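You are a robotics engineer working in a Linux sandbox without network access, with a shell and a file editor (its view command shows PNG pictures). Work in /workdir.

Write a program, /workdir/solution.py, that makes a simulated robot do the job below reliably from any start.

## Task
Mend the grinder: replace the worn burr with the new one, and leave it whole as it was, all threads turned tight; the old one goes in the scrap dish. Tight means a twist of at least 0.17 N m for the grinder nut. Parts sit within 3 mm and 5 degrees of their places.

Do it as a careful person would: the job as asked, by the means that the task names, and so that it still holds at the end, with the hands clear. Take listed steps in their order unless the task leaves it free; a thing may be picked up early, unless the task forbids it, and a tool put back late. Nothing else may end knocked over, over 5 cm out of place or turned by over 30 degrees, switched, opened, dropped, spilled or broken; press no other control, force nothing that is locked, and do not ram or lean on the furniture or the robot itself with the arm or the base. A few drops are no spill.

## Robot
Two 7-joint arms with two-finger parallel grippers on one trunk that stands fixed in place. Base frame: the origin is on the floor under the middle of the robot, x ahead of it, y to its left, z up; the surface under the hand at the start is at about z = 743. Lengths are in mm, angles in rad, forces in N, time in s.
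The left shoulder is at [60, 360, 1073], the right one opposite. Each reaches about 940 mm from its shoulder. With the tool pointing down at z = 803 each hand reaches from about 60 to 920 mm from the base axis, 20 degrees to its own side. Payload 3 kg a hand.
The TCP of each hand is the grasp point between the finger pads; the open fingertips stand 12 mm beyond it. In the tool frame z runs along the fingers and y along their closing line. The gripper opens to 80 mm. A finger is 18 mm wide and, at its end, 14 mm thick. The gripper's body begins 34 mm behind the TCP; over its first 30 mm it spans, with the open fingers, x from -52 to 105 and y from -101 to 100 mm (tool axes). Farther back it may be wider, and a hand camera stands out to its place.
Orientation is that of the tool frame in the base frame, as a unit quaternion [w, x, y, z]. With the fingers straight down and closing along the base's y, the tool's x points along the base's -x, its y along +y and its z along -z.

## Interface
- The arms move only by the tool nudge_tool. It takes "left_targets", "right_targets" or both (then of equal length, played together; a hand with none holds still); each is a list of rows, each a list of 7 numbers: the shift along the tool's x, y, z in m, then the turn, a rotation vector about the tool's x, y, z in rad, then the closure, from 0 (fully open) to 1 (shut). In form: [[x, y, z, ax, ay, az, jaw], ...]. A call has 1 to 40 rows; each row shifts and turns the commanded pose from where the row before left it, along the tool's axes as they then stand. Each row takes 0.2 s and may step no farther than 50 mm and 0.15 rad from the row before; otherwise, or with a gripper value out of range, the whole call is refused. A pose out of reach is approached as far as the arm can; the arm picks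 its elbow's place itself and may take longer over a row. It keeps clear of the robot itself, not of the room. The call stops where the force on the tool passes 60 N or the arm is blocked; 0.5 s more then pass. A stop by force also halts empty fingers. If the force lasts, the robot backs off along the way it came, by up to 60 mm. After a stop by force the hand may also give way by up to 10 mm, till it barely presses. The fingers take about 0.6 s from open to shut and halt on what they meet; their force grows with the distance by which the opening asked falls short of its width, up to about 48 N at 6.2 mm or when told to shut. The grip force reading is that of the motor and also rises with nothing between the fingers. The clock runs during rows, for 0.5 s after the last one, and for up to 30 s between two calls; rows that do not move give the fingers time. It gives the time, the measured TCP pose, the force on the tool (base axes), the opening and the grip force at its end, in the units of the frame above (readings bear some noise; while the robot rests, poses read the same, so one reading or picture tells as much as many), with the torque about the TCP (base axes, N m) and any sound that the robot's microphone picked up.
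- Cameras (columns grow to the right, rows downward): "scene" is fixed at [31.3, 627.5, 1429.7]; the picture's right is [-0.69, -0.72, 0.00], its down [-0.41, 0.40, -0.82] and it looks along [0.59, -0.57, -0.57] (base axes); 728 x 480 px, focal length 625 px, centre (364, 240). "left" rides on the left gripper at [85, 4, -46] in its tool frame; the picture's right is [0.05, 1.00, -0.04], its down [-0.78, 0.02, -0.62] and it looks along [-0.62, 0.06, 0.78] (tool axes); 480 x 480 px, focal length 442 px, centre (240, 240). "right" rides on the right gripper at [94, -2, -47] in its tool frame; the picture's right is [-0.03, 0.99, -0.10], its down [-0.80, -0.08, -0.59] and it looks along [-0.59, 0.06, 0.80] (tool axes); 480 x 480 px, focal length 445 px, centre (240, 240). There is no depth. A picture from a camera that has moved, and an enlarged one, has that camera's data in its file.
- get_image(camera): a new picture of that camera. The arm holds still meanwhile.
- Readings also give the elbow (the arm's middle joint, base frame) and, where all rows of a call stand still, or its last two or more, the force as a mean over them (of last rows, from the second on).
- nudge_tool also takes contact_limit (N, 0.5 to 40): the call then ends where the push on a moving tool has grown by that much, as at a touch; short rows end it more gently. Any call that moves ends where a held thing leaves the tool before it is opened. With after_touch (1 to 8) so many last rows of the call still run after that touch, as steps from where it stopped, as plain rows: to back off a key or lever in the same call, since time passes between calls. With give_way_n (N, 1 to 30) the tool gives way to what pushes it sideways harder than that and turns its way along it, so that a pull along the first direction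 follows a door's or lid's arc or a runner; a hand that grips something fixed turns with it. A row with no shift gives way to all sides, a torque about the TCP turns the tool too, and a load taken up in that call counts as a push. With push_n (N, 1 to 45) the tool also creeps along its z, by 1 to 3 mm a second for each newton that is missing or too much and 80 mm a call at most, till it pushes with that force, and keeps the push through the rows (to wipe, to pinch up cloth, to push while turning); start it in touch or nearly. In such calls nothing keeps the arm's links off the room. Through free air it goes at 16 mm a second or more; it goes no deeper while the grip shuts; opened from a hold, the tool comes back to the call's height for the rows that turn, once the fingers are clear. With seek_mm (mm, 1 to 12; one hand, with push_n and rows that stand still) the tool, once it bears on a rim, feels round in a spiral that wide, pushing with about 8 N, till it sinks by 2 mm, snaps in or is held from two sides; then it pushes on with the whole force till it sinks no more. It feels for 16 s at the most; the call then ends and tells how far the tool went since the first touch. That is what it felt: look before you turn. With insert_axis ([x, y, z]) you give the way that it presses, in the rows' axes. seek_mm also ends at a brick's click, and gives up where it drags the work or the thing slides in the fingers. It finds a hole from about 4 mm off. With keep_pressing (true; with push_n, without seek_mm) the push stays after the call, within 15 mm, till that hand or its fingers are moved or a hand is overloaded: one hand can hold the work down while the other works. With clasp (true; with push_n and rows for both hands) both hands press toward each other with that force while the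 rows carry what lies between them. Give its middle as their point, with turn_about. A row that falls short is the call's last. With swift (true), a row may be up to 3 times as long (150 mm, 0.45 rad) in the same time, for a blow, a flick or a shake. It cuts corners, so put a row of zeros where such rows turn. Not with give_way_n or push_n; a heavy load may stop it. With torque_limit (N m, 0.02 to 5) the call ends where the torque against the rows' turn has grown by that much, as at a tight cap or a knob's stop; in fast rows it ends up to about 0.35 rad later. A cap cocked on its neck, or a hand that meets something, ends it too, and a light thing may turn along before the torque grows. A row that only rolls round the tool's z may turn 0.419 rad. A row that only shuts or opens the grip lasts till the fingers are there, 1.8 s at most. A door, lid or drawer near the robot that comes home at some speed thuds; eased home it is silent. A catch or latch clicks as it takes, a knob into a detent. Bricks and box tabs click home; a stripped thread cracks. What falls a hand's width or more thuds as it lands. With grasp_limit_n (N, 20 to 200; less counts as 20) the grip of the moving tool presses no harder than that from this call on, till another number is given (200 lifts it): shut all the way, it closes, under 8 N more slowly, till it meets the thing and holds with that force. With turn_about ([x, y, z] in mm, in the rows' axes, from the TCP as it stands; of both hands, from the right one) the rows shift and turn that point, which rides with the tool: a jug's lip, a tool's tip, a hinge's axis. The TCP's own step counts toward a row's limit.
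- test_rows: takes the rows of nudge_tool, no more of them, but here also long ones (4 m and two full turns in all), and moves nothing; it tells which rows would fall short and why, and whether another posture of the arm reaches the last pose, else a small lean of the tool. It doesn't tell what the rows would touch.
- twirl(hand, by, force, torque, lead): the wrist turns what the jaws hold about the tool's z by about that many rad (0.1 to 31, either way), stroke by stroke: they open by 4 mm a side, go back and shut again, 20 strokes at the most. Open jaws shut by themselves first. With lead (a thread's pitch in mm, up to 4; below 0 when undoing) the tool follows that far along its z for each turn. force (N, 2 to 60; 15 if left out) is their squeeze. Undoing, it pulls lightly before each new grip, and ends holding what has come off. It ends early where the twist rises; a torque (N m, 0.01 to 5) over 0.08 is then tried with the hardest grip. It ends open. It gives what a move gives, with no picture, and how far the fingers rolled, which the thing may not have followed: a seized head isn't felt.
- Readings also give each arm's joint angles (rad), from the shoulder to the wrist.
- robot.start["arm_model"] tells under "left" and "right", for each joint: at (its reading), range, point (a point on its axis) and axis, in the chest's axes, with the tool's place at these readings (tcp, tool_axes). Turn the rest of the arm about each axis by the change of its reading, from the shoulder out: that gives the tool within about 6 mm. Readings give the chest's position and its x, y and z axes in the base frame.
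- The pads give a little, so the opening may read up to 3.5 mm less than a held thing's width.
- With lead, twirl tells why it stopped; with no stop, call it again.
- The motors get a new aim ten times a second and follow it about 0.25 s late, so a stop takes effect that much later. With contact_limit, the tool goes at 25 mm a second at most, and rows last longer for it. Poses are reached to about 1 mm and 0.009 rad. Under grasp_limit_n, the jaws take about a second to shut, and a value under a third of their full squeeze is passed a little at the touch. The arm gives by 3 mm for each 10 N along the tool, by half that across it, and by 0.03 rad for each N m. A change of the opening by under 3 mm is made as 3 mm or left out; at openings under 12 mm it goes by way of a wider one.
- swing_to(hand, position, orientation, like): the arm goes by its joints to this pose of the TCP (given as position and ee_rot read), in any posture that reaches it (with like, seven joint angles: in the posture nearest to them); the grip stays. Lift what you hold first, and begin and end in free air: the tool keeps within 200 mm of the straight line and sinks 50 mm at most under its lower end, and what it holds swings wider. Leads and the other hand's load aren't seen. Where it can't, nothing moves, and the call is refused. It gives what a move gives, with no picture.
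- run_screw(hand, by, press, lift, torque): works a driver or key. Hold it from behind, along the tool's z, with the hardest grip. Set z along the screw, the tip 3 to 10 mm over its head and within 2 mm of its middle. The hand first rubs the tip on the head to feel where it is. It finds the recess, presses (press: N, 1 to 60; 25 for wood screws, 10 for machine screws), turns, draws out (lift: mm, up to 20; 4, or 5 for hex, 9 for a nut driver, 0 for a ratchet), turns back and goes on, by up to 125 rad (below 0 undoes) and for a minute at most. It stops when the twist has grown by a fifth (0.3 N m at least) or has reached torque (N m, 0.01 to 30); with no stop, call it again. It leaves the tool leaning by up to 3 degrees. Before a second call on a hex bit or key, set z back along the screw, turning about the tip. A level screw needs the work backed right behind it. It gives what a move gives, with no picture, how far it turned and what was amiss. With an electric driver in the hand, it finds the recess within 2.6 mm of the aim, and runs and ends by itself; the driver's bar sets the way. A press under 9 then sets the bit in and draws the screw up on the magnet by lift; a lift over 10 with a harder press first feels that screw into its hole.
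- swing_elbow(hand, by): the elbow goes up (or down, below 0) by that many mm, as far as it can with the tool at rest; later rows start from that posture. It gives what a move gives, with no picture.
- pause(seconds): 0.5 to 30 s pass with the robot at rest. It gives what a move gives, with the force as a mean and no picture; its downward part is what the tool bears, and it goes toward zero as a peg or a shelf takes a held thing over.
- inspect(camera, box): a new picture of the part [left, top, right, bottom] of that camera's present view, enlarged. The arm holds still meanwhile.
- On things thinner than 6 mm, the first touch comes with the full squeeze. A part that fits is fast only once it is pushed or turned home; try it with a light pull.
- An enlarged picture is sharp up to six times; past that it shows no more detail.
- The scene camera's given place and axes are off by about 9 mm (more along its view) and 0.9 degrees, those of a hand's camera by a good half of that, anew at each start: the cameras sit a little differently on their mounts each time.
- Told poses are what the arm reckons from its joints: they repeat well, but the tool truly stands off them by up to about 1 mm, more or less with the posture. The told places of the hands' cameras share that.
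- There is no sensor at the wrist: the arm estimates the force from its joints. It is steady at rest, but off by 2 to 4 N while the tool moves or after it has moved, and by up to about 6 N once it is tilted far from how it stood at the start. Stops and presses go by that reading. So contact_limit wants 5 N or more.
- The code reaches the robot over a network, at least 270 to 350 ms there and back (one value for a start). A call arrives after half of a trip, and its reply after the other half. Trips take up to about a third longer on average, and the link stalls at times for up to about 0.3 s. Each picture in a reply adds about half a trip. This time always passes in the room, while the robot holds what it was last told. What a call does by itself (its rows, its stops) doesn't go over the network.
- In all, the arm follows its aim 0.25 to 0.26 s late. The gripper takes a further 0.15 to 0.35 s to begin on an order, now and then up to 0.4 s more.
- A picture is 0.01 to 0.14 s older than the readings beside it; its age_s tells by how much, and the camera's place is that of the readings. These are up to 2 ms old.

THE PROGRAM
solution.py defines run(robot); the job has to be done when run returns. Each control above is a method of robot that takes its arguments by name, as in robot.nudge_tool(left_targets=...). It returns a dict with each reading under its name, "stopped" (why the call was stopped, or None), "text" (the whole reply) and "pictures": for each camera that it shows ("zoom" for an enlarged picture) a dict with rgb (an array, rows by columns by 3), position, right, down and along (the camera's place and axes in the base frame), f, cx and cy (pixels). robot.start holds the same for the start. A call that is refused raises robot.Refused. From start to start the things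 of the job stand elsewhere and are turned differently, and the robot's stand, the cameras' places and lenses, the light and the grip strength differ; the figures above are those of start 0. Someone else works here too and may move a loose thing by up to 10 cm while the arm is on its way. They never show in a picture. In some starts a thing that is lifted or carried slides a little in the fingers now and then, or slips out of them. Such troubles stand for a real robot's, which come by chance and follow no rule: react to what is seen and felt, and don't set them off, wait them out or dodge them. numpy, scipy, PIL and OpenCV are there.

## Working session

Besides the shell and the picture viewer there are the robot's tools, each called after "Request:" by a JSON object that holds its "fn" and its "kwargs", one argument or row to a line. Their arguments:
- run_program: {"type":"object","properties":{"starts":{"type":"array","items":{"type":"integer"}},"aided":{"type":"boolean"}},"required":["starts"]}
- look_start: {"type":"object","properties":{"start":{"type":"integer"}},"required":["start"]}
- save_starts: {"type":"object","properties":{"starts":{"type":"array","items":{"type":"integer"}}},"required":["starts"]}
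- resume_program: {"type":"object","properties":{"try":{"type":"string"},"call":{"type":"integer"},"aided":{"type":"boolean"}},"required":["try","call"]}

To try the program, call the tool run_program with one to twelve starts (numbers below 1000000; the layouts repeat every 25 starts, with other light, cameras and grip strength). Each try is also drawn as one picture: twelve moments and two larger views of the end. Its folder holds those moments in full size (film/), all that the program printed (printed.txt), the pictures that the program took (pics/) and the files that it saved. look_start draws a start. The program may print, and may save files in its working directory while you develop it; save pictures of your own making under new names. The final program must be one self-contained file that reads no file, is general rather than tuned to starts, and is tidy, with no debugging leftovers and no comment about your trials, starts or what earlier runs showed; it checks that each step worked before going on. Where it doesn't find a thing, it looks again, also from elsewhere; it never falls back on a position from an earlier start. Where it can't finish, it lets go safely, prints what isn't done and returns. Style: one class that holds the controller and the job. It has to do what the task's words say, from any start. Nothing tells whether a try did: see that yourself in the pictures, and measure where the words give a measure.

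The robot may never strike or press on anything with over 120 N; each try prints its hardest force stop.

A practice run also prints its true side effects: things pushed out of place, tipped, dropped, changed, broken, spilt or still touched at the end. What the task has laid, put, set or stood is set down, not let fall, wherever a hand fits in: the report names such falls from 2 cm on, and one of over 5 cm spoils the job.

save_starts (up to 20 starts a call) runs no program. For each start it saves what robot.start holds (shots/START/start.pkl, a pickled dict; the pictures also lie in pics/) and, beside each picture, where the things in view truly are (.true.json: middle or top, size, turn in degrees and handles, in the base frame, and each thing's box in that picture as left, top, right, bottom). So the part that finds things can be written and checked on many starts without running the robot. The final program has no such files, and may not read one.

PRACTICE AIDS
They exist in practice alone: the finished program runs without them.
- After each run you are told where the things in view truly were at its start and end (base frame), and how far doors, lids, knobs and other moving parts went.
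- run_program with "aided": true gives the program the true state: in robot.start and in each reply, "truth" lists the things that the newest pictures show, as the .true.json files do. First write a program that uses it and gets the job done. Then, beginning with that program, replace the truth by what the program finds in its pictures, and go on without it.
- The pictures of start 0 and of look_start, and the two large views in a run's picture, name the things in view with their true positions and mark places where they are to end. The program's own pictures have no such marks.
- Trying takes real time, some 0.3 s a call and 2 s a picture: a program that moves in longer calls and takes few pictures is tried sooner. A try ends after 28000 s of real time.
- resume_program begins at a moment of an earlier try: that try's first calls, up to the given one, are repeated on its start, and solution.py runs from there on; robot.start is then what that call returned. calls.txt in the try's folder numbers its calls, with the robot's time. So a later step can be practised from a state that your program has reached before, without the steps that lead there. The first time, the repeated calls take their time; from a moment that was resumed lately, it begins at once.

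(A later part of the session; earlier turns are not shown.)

View /workdir/pics/m1.png

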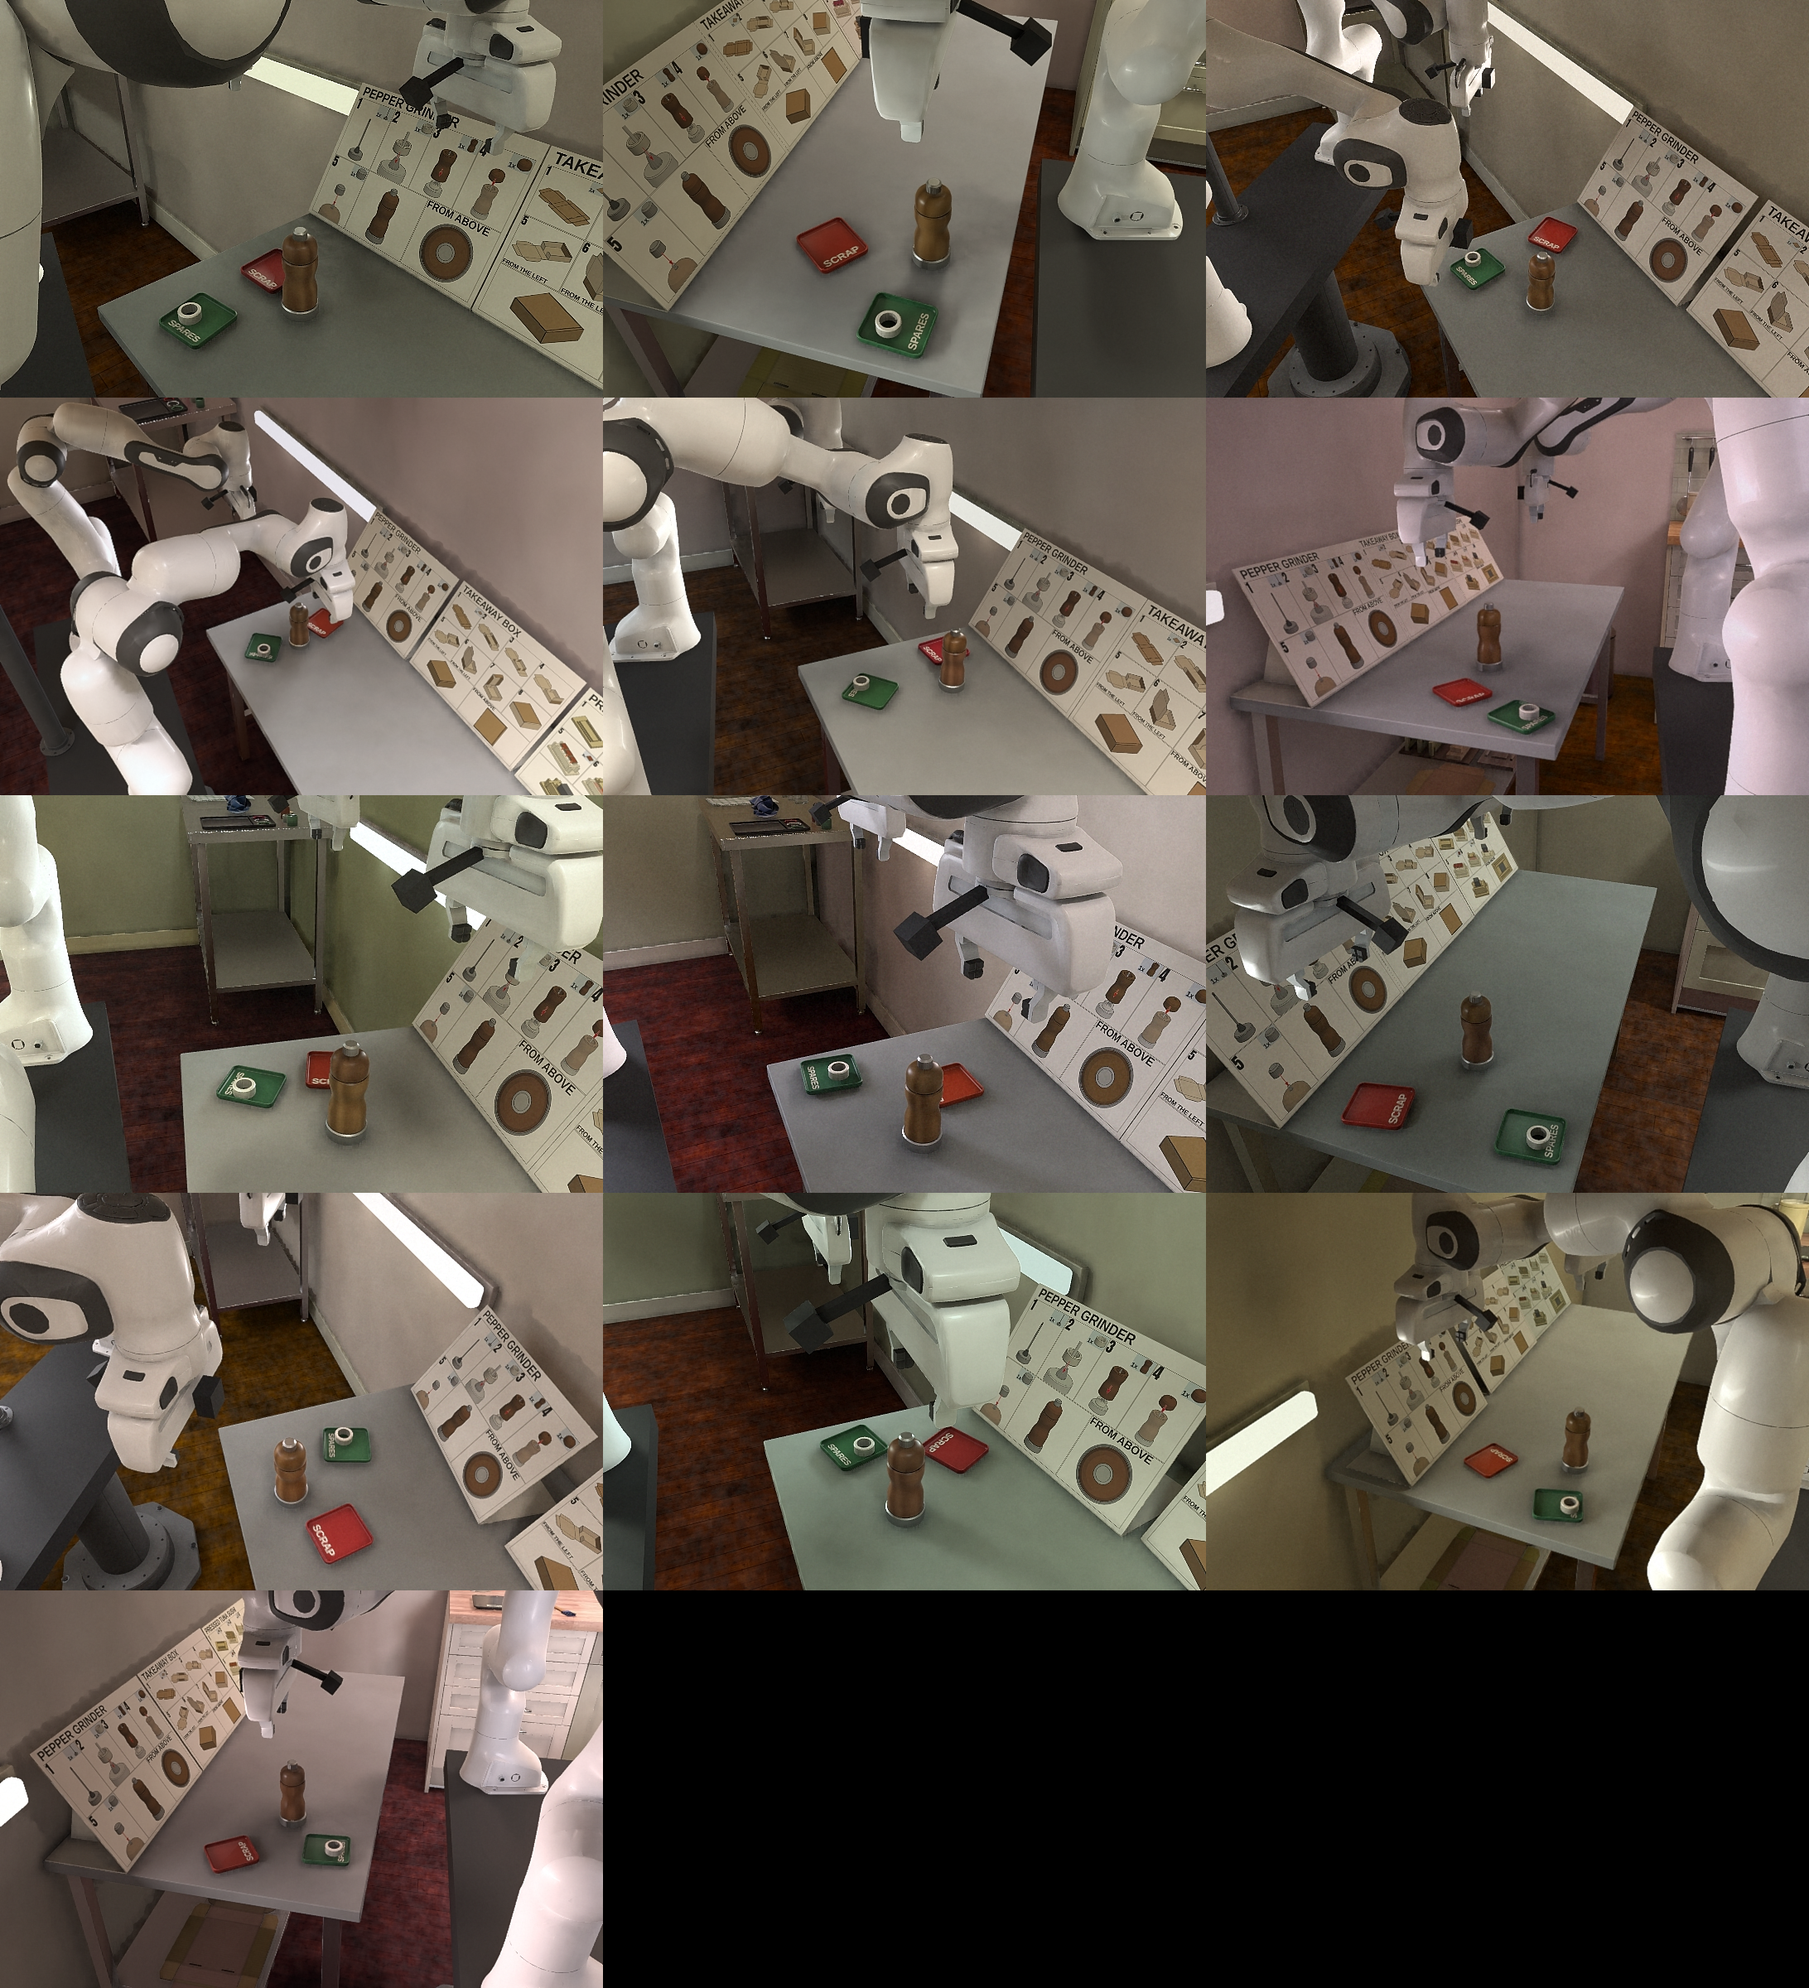

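```bash
cd /workdir; mkdir -p dev; cat > dev/base.py <<'EOF'
import numpy as np, cv2, pickle, json
from scipy.spatial.transform import Rotation as Rot

def quat_to_R(q):
    return Rot.from_quat([q[1], q[2], q[3], q[0]]).as_matrix()
def R_to_quat(R):
    q = Rot.from_matrix(R).as_quat()
    return [float(q[3]), float(q[0]), float(q[1]), float(q[2])]
def Rz(a): return Rot.from_rotvec([0,0,a]).as_matrix()
def Ry(a): return Rot.from_rotvec([0,a,0]).as_matrix()
def Rx(a): return Rot.from_rotvec([a,0,0]).as_matrix()
DOWN = np.diag([-1.,1.,-1.])
def project(c,P):
    d=np.asarray(P,float)-c['position']
    z=d@c['along']
    return np.stack([c['cx']+c['f']*(d@c['right'])/z, c['cy']+c['f']*(d@c['down'])/z],-1)

class Base:
    def __init__(s, robot):
        s.robot=robot; s.last=robot.start; s.n=0
        s.jaw={h:float(np.clip(1-robot.start[h+'_opening']/80,0,1)) for h in ('left','right')}
    def pos(s,h): return np.array(s.last[h+'_position'],float)
    def rot(s,h): return quat_to_R(s.last[h+'_ee_rot'])
    def call(s,name,**kw):
        r=getattr(s.robot,name)(**kw)
        if 'left_position' in r: s.last=r
        return r
    def rows(s,h,p,R=None,step=40,ang=0.12,p0=None,R0=None):
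        p0=s.pos(h) if p0 is None else p0; R0=s.rot(h) if R0 is None else R0
        R=R0 if R is None else R
        rv=Rot.from_matrix(R0.T@R).as_rotvec(); d=np.asarray(p,float)-p0
        n=int(max(1,np.ceil(np.linalg.norm(d)/step),np.ceil(np.linalg.norm(rv)/ang)))
        out=[]
        for i in range(n):
            Ri=R0@Rot.from_rotvec(rv*i/n).as_matrix()
            out.append([*map(float,Ri.T@d/n/1000),*map(float,rv/n),s.jaw[h]])
        return out
    def move(s,h,p,R=None,step=40,ang=0.12,**kw):
        rows=s.rows(h,p,R,step,ang)
        for i in range(0,len(rows),40):
            r=s.call('nudge_tool',**{h+'_targets':rows[i:i+40]},**kw)
            if r['stopped']: break
        s.show(h,'move',r)
        return r
    def show(s,h,tag,r):
        print(f"[{r['time_s']:.1f}] {tag} {h} pos",r[h+'_position'],'q',r[h+'_ee_rot'],'F',r[h+'_ft_force'],'T',r[h+'_ft_torque'],'open',r[h+'_opening'],r[h+'_grasp_force'],'J',r[h+'_joint angles'],'stopped',r['stopped'])
        extra=[l for l in r['text'].split('\n') if not l.startswith(('left_','right_','time_s','chest'))]
        if extra: print('     ',extra)
    def truth(s,r=None):
        r=r or s.last
        return {t['name']:t for t in r.get('truth',[])} if not isinstance(r.get('truth'),dict) else r['truth']
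EOF
cat > dev/p1.py <<'EOF'
def run(robot):
    b=Base(robot)
    print(robot.start.get('truth'))
    r=robot.inspect(camera='scene',box=[380,100,660,370]); print(r.keys()); print(r['text'])
    r=robot.inspect(camera='scene',box=[300,255,430,395])
    r=robot.inspect(camera='scene',box=[385,115,535,245])
    r=robot.inspect(camera='scene',box=[480,130,660,280])
    r=robot.inspect(camera='scene',box=[180,340,300,430])
    r=b.move('left',[450,250,1100],DOWN); print(r.keys(), r.get('pictures',{}).keys()); print(r['text'])
    r=b.move('right',[380,-30,1050],DOWN)
    r=robot.get_image(camera='right'); print(r.keys(), r['text'])
    r=b.move('right',[480,28,1000],DOWN)
    r=robot.get_image(camera='right')
    r=b.move('right',[513,28,940],DOWN)
    r=robot.get_image(camera='right')
    r=robot.inspect(camera='right',box=[160,200,320,360])
EOF
cat dev/base.py dev/p1.py > solution.py
```

```text
(no output)
```

Request:
{"fn": "run_program", "kwargs": {
  "starts": [12],
  "aided": true
}}

```text
start 12: the program ran to its end; ended at 11 s after 13 calls; force stops 0; side effects: none; picture: runs/004_start12/film.png
truly, at the start (base frame, mm): grinder foot middle [513.0, 28.0, 818.0], turned -41.0 degrees; burr middle [336.0, 95.0, 751.0], turned -8.0 degrees; grinder barrel middle [513.0, 28.0, 806.0], turned -41.0 degrees; grinder head middle [513.0, 28.0, 868.0], turned -41.0 degrees; grinder nut middle [513.0, 28.0, 897.0], turned -41.0 degrees; mill scrap top [521.0, 143.0, 742.0], turned -74.0 degrees; scrap dish middle [521.0, 143.0, 744.0], turned -74.0 degrees; box leaflet middle [913.0, -312.0, 874.0], turned -78.0 degrees; grinder leaflet middle [825.0, 114.0, 874.0], turned -78.0 degrees; spares dish middle [347.0, 82.0, 744.0], turned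 -67.0 degrees
truly, at the end (base frame, mm): grinder foot middle [513.0, 28.0, 818.0], turned -41.0 degrees; burr middle [336.0, 95.0, 751.0], turned -8.0 degrees; grinder barrel middle [513.0, 28.0, 806.0], turned -41.0 degrees; grinder head middle [513.0, 28.0, 868.0], turned -41.0 degrees; grinder nut middle [513.0, 28.0, 897.0], turned -41.0 degrees; mill scrap top [521.0, 143.0, 742.0], turned -74.0 degrees; scrap dish middle [521.0, 143.0, 744.0], turned -74.0 degrees; spares dish middle [347.0, 82.0, 744.0], turned -67.0 degrees; grinder leaflet middle [825.0, 114.0, 874.0], turned -78.0 degrees

dict_keys(['stopped', 'text', '1.78 times; it has an f, cx and cy of its own', 'truth', 'pictures'])
1.78 times; it has an f, cx and cy of its own
[3.5] move left pos [449.9, 250.2, 1099.1] q [0.0, -0.001, 1.0, 0.001] F [0.1, -0.2, 0.5] T [-0.07, 0.06, -0.08] open 79.9 0.1 J [0.108, -0.464, 0.15, 2.463, 0.072, 1.141, 0.216] stopped None
      ["left joints allow a turn about the tool's z of: [4.887, -2.793]"]
dict_keys(['stopped', 'text', 'time_s', 'left_position', 'left_ee_rot', 'left_ft_force', 'left_ft_torque', 'left_opening', 'left_grasp_force', 'left_joint angles', 'left_elbow', 'right_position', 'right_ee_rot', 'right_ft_force', 'right_ft_torque', 'right_opening', 'right_grasp_force', 'right_joint angles', 'right_elbow', "left joints allow a turn about the tool's z of", 'chest position', 'chest axes', 'truth', 'pictures']) dict_keys([])
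time_s: 3.5
left_position: [449.9, 250.2, 1099.1]
left_ee_rot: [0.0, -0.001, 1.0, 0.001]
left_ft_force: [0.1, -0.2, 0.5]
left_ft_torque: [-0.07, 0.06, -0.08]
left_opening: 79.9
left_grasp_force: 0.1
left_joint angles: [0.108, -0.464, 0.15, 2.463, 0.072, 1.141, 0.216]
left_elbow: [-10.0, 355.1, 1392.0]
right_position: [664.8, -145.0, 1110.5]
right_ee_rot: [0.001, 0.0, 1.0, 0.0]
right_ft_force: [-0.8, -0.9, 1.3]
right_ft_torque: [0.1, -0.05, -0.14]
right_opening: 79.9
right_grasp_force: 0.1
right_joint angles: [0.279, 0.265, 0.07, 1.616, -0.019, 1.258, 0.353]
right_elbow: [214.9, -310.0, 1355.9]
left joints allow a turn about the tool's z of: [4.887, -2.793]
chest position: [0.1, 0.2, 1073.1]
chest axes: [[1.0, 0.0, -0.0002], [0.0, 1.0, -0.0001], [0.0002, 0.0001, 1.0]]
[5.9] move right pos [379.4, -30.4, 1049.7] q [0.002, 0.0, 1.0, 0.0] F [-1.0, -0.3, 0.8] T [0.03, -0.16, -0.08] open 79.9 0.0 J [0.492, -0.253, 0.3, 2.396, 0.086, 0.986, 0.735] stopped None
      ["right joints allow a turn about the tool's z of: [1.396, -4.538]"]
dict_keys(['stopped', 'text', 'taken', 'truth', 'pictures']) taken
[8.1] move right pos [480.4, 28.2, 999.6] q [-0.002, 0.0, 1.0, -0.001] F [0.0, 0.6, 1.0] T [-0.02, -0.01, -0.12] open 79.9 0.2 J [0.459, 0.157, 0.295, 2.068, -0.056, 0.927, 0.785] stopped None
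      ["right joints allow a turn about the tool's z of: [1.222, -5.061]"]
[9.8] move right pos [513.2, 28.4, 940.1] q [-0.002, 0.0, 1.0, 0.002] F [-2.0, 0.4, 0.7] T [-0.1, -0.21, -0.09] open 79.9 0.0 J [0.45, 0.312, 0.267, 2.025, -0.105, 0.819, 0.777] stopped None
      ["right joints allow a turn about the tool's z of: [1.396, -4.887]"]
```

```bash
cd /workdir; ls runs/004_start12 runs/004_start12/pics; cat runs/004_start12/calls.txt; head -c 1500 runs/004_start12/printed.txt; cat > dev/mont.py <<'EOF'
import sys
from PIL import Image, ImageDraw
def mont(files,out,cols=3,size=None):
    ims=[Image.open(f).convert('RGB') for f in files]
    if size: ims=[m.resize((size,int(size*m.height/m.width)),Image.LANCZOS) for m in ims]
    w=max(m.width for m in ims); h=max(m.height for m in ims)
    W=Image.new('RGB',(w*cols,h*((len(ims)+cols-1)//cols)))
    d=ImageDraw.Draw(W)
    for i,m in enumerate(ims):
        W.paste(m,((i%cols)*w,(i//cols)*h)); d.text(((i%cols)*w+3,(i//cols)*h+3),files[i].split('/')[-1],fill=(255,255,0))
    W.save(out)
if __name__=='__main__':
    mont(sys.argv[4:],sys.argv[1],int(sys.argv[2]),int(sys.argv[3]) or None)
EOF
python3 dev/mont.py pics/a.png 3 0 runs/004_start12/pics/*zoom*.png
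```

```text
runs/004_start12:
calls.txt
film
film.png
pics
printed.txt
solution.py

runs/004_start12/pics:
000_left.json
000_left.png
000_right.json
000_right.png
000_scene.json
000_scene.png
001_zoom.json
001_zoom.png
002_zoom.json
002_zoom.png
003_zoom.json
003_zoom.png
004_zoom.json
004_zoom.png
005_zoom.json
005_zoom.png
009_right.json
009_right.png
011_right.json
011_right.png
013_right.json
013_right.png
014_zoom.json
014_zoom.png
1 0.2 s inspect
2 0.6 s inspect
3 1.1 s inspect
4 1.5 s inspect
5 1.9 s inspect
6 3.5 s nudge_tool
7 5.9 s nudge_tool
8 6.2 s get_image
9 8.1 s nudge_tool
10 8.4 s get_image
11 9.8 s nudge_tool
12 10.1 s get_image
13 10.5 s inspect
[{'name': 'grinder foot', 'centre': [513.0, 28.0, 818.0], 'size': [66.0, 66.0, 161.0], 'yaw': -41.0, 'tilt': 0, 'foot_top_z': [738.0, 899.0]}, {'name': 'burr', 'centre': [336.0, 95.0, 751.0], 'size': [39.0, 39.0, 19.0], 'yaw': -8.0, 'tilt': 0, 'foot_top_z': [742.0, 761.0]}, {'name': 'grinder barrel', 'centre': [513.0, 28.0, 806.0], 'size': [60.0, 60.0, 95.0], 'yaw': -41.0, 'tilt': 0, 'foot_top_z': [759.0, 854.0]}, {'name': 'grinder head', 'centre': [513.0, 28.0, 868.0], 'size': [58.0, 58.0, 42.0], 'yaw': -41.0, 'tilt': 0, 'foot_top_z': [847.0, 889.0]}, {'name': 'grinder nut', 'centre': [513.0, 28.0, 897.0], 'size': [24.0, 23.0, 16.0], 'yaw': -41.0, 'tilt': 0, 'foot_top_z': [889.0, 905.0]}, {'name': 'mill scrap', 'top': [521.0, 143.0, 742.0], 'size': [92.0, 96.0], 'yaw': -74.0}, {'name': 'scrap dish', 'centre': [521.0, 143.0, 744.0], 'size': [98.0, 102.0, 12.0], 'yaw': -74.0, 'tilt': 0, 'foot_top_z': [738.0, 750.0]}, {'name': 'box leaflet', 'centre': [913.0, -312.0, 874.0], 'size': [432.0, 198.0, 273.0], 'yaw': -78.0, 'tilt': 0, 'foot_top_z': [738.0, 1011.0]}, {'name': 'grinder leaflet', 'centre': [825.0, 114.0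, 874.0], 'size': [432.0, 198.0, 273.0], 'yaw': -78.0, 'tilt': 0, 'foot_top_z': [738.0, 1011.0]}, {'name': 'spares dish', 'centre': [347.0, 82.0, 744.0], 'size': [98.0, 102.0, 12.0], 'yaw': -67.0, 'tilt': 0, 'foot_top_z': [738.0, 750.0]}]
dict_keys(['stopped', 'text', '1.78 times; it has an f, cx and cy of its own', 'truth', 'pictures'])
1.78 times; it has an f, cx and c
```

View /workdir/pics/a.png

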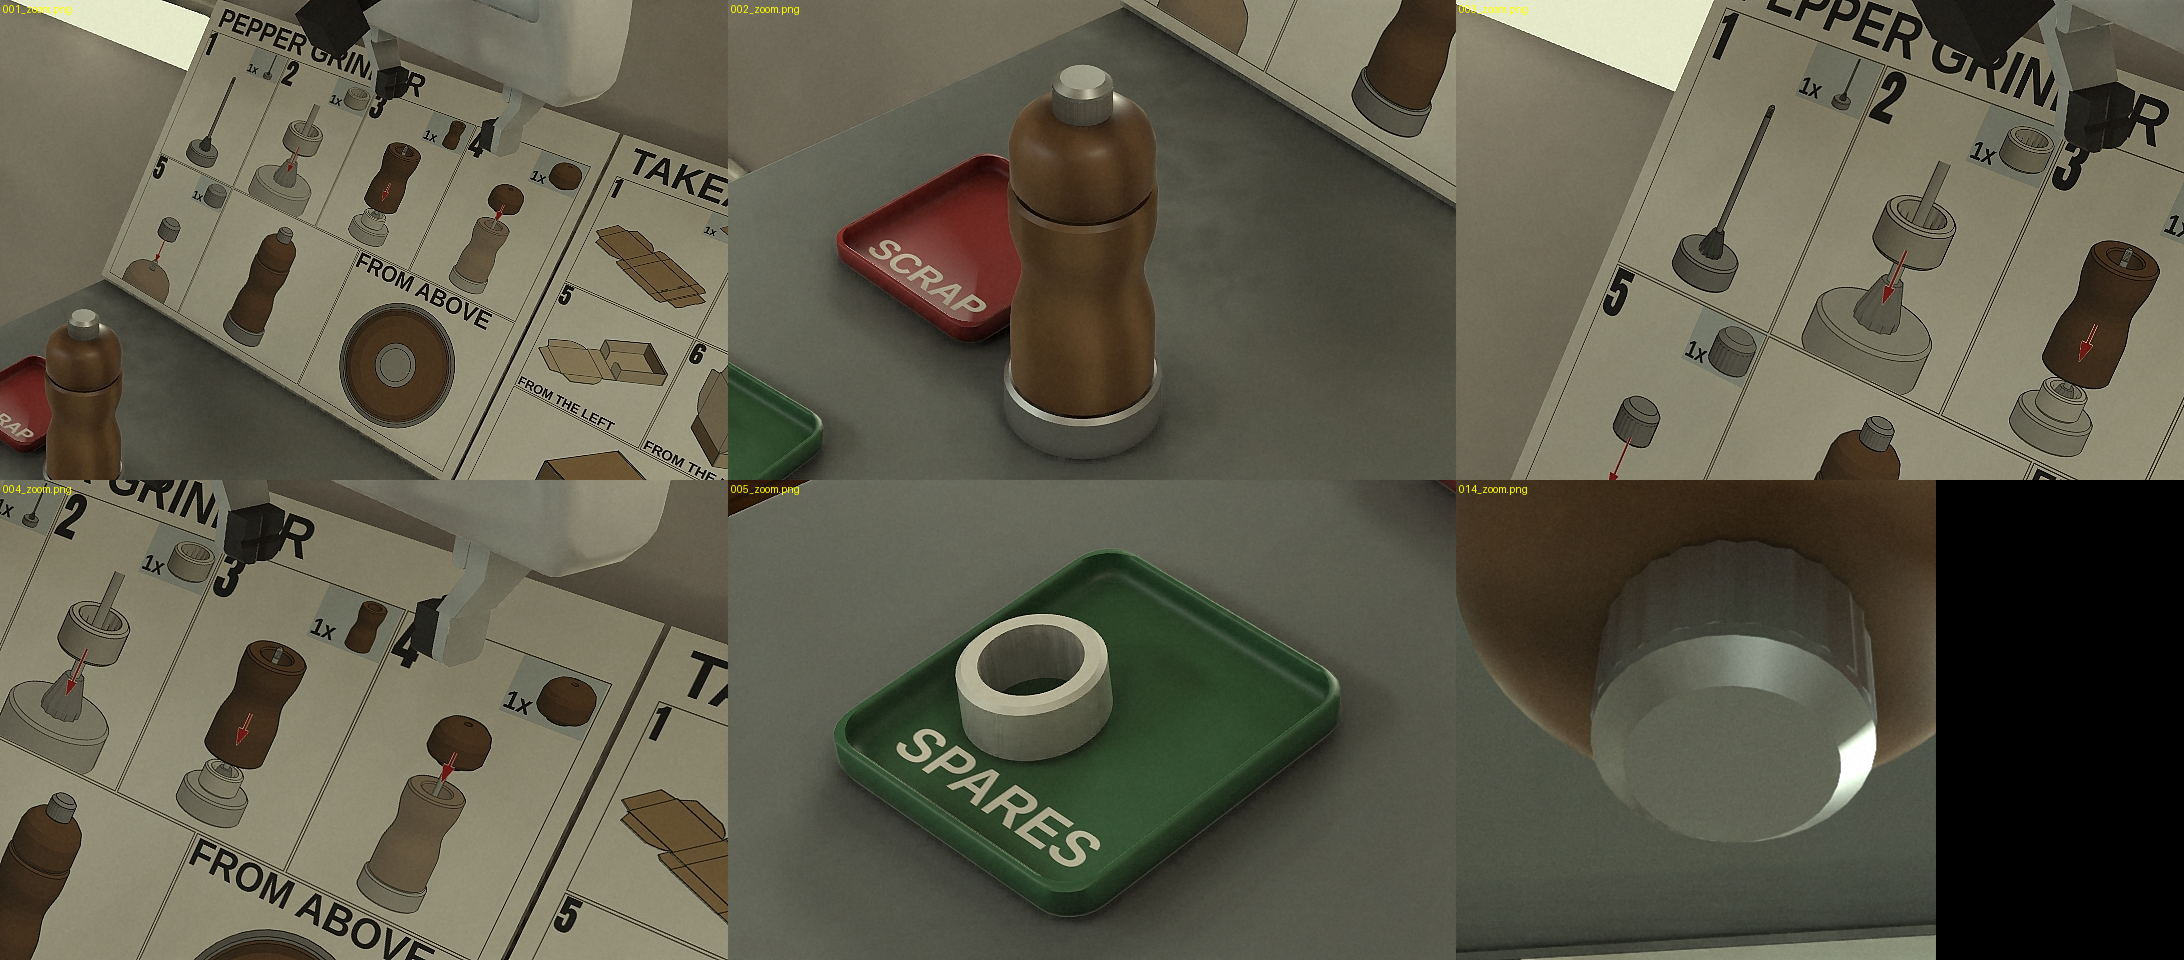

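```bash
cd /workdir; python3 dev/mont.py pics/a.png 3 0 runs/004_start12/pics/0{09,11,13}_right.png
cat > dev/p1.py <<'EOF'
def run(robot):
    b=Base(robot)
    c=robot.start['pictures']['scene']
    print(c['position'],c['along'])
    # show the hand side-on to the scene camera
    P=np.array([520.,-150,1000])
    v=P-c['position']; v/=np.linalg.norm(v)
    b.move('left',[450,350,1150],DOWN)
    y=v; z=np.array([0,0,-1.]); z-=y*(y@z); z/=np.linalg.norm(z); x=np.cross(y,z)
    R=np.stack([x,y,z],1)
    for k in range(2):
        r=b.move('right',P,R)
        u=project(c,P-R[:,2]*70)
        robot.inspect(camera='scene',box=[int(u[0]-170),int(max(0,u[1]-112)),int(u[0]+170),int(max(0,u[1]-112)+224)])
        R=R@Rz(np.pi/2)
    r=b.move('right',P,R@Rz(-np.pi-np.pi/2))
    robot.inspect(camera='scene',box=[int(u[0]-170),int(max(0,u[1]-112)),int(u[0]+170),int(max(0,u[1]-112)+224)])
    robot.get_image(camera='scene')
EOF
cat dev/base.py dev/p1.py > solution.py
```

```text
(no output)
```

View /workdir/pics/a.png

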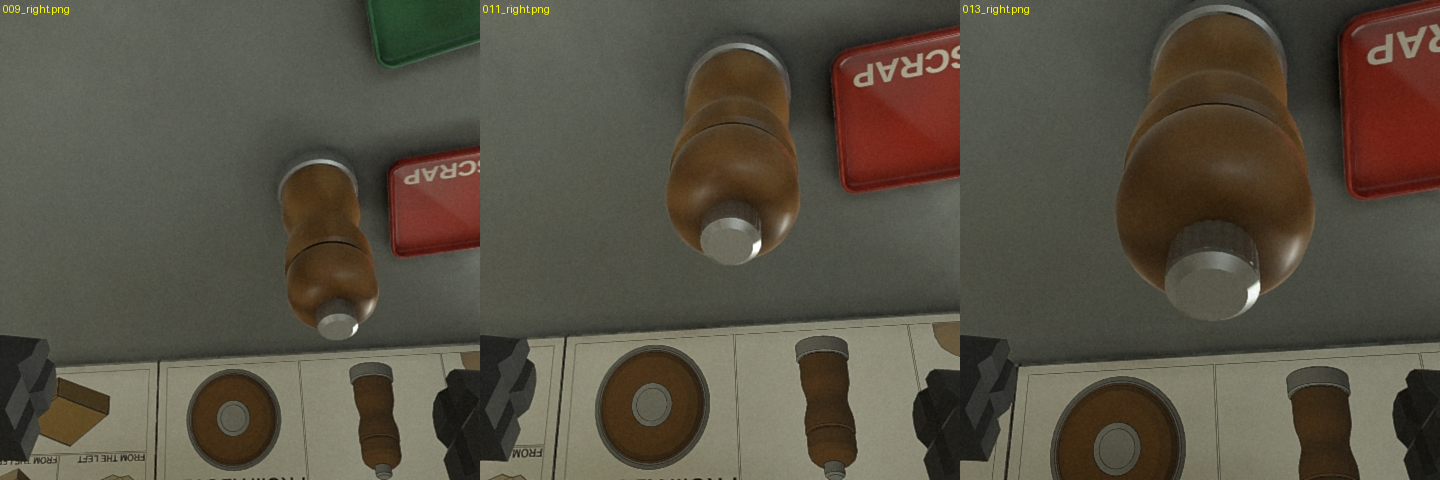

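Request:
{"fn": "run_program", "kwargs": {
  "starts": [12],
  "aided": true
}}

```text
start 12: the program ran to its end; ended at 16 s after 8 calls; force stops 0; side effects: none; picture: runs/005_start12/film.png
truly, at the start (base frame, mm): grinder foot middle [513.0, 28.0, 818.0], turned -41.0 degrees; burr middle [336.0, 95.0, 751.0], turned -8.0 degrees; grinder barrel middle [513.0, 28.0, 806.0], turned -41.0 degrees; grinder head middle [513.0, 28.0, 868.0], turned -41.0 degrees; grinder nut middle [513.0, 28.0, 897.0], turned -41.0 degrees; mill scrap top [521.0, 143.0, 742.0], turned -74.0 degrees; scrap dish middle [521.0, 143.0, 744.0], turned -74.0 degrees; box leaflet middle [913.0, -312.0, 874.0], turned -78.0 degrees; grinder leaflet middle [825.0, 114.0, 874.0], turned -78.0 degrees; spares dish middle [347.0, 82.0, 744.0], turned -67.0 degrees
truly, at the end (base frame, mm): grinder foot middle [513.0, 28.0, 818.0], turned -41.0 degrees; burr middle [336.0, 95.0, 751.0], turned -8.0 degrees; grinder barrel middle [513.0, 28.0, 806.0], turned -41.0 degrees; grinder head middle [513.0, 28.0, 868.0], turned -41.0 degrees; grinder nut middle [513.0, 28.0, 897.0], turned -41.0 degrees; mill scrap top [521.0, 143.0, 742.0], turned -74.0 degrees; spares dish middle [347.0, 82.0, 744.0], turned -67.0 degrees; scrap dish middle [521.0, 143.0, 744.0], turned -74.0 degrees; grinder leaflet middle [825.0, 114.0, 874.0], turned -78.0 degrees
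[ 159.3 -617.8 1394.2] [ 0.4165  0.7598 -0.4993]
[1.3] move left pos [450.3, 349.7, 1149.6] q [0.0, -0.001, 1.0, -0.001] F [0.3, 0.4, 0.0] T [-0.1, 0.09, 0.03] open 79.9 0.1 J [0.014, -0.534, 0.01, 2.393, 0.007, 1.281, 0.023] stopped None
      ["left joints allow a turn about the tool's z of: [4.712, -3.142]"]
[3.7] move right pos [519.3, -150.6, 1000.2] q [-0.093, 0.309, 0.906, -0.276] F [-2.4, -0.9, 0.5] T [0.2, -0.22, -0.02] open 79.9 0.0 J [0.473, 0.278, 0.047, 1.859, -0.229, 1.562, 1.248] stopped None
      ["right joints allow a turn about the tool's z of: [0.873, -5.411]"]
[7.9] move right pos [520.1, -149.6, 1000.2] q [0.127, 0.858, 0.425, -0.259] F [-0.5, -0.4, 1.1] T [0.0, -0.06, -0.24] open 79.9 0.0 J [1.665, 1.15, -1.569, 1.815, 0.654, 1.765, 2.066] stopped None
      ["right joints allow a turn about the tool's z of: [0.175, -6.283]"]
[14.6] move right pos [520.6, -149.5, 999.8] q [-0.262, -0.422, 0.858, -0.129] F [-0.5, -1.1, 0.2] T [0.12, -0.08, -0.22] open 79.9 0.0 J [1.422, 0.494, -1.035, 1.854, 0.106, 1.546, -0.613] stopped None
      ["right joints allow a turn about the tool's z of: [3.316, -3.142]"]
```

```bash
cd /workdir; ls runs/005_start12/pics; python3 dev/mont.py pics/a.png 2 0 runs/005_start12/pics/*zoom.png runs/005_start12/pics/00[89]_scene.png
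```

```text
000_left.json
000_left.png
000_right.json
000_right.png
000_scene.json
000_scene.png
003_zoom.json
003_zoom.png
006_zoom.json
006_zoom.png
009_zoom.json
009_zoom.png
010_scene.json
010_scene.pngTraceback (most recent call last):
  File "/workdir/dev/mont.py", line 13, in <module>
    mont(sys.argv[4:],sys.argv[1],int(sys.argv[2]),int(sys.argv[3]) or None)
    ~~~~^^^^^^^^^^^^^^^^^^^^^^^^^^^^^^^^^^^^^^^^^^^^^^^^^^^^^^^^^^^^^^^^^^^^
  File "/workdir/dev/mont.py", line 4, in mont
    ims=[Image.open(f).convert('RGB') for f in files]
         ~~~~~~~~~~^^^
    fp = builtins.open(filename, "rb")
FileNotFoundError: [Errno 2] No such file or directory: 'runs/005_start12/pics/00[89]_scene.png'
```

View /workdir/pics/a.png

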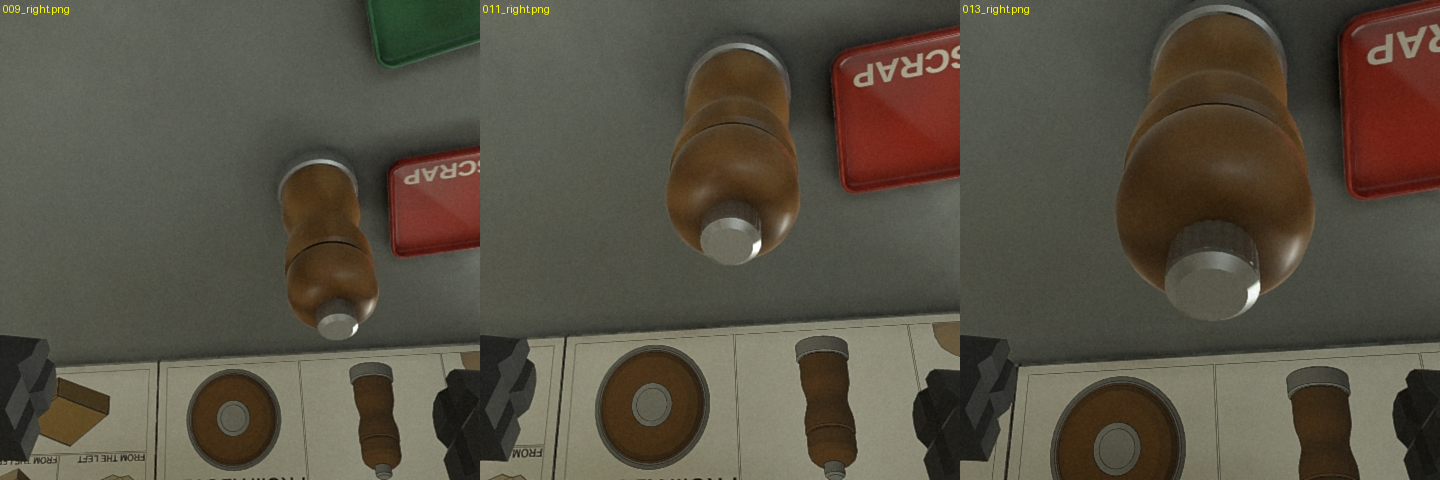

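```bash
cd /workdir; cat > dev/t1.py <<'EOF'
import sys; sys.path.insert(0,'dev')
from base import *
def cam(f):
    c=json.load(open(f)); return {k:np.array(v) if isinstance(v,list) else v for k,v in c.items()}
for n,p,q in [('003',[519.3, -150.6, 1000.2],[-0.093, 0.309, 0.906, -0.276]),('006',[520.1, -149.6, 1000.2],[0.127, 0.858, 0.425, -0.259]),('009',[520.6, -149.5, 999.8],[-0.262, -0.422, 0.858, -0.129])]:
    c=cam(f'runs/005_start12/pics/{n}_zoom.json'); im=cv2.imread(f'runs/005_start12/pics/{n}_zoom.png')
    im=cv2.resize(im,None,fx=1.4,fy=1.4,interpolation=cv2.INTER_CUBIC); im=cv2.convertScaleAbs(im,alpha=1.5)
    R=quat_to_R(q); p=np.array(p)
    ax=R[:,0] if n=='003' else R[:,1]
    for x in range(-120,121,20):
        for z in range(-200,21,20):
            u=project(c,p+ax*x+R[:,2]*z)*1.4
            cv2.circle(im,(int(u[0]),int(u[1])),2 if (x or z) else 4,(0,255,255) if x and z else (0,0,255),-1)
    cv2.imwrite(f'pics/g{n}.png',im)
EOF
python3 dev/t1.py; python3 dev/mont.py pics/a.png 2 0 pics/g00*.png runs/005_start12/pics/010_scene.png
```

```text
(no output)
```

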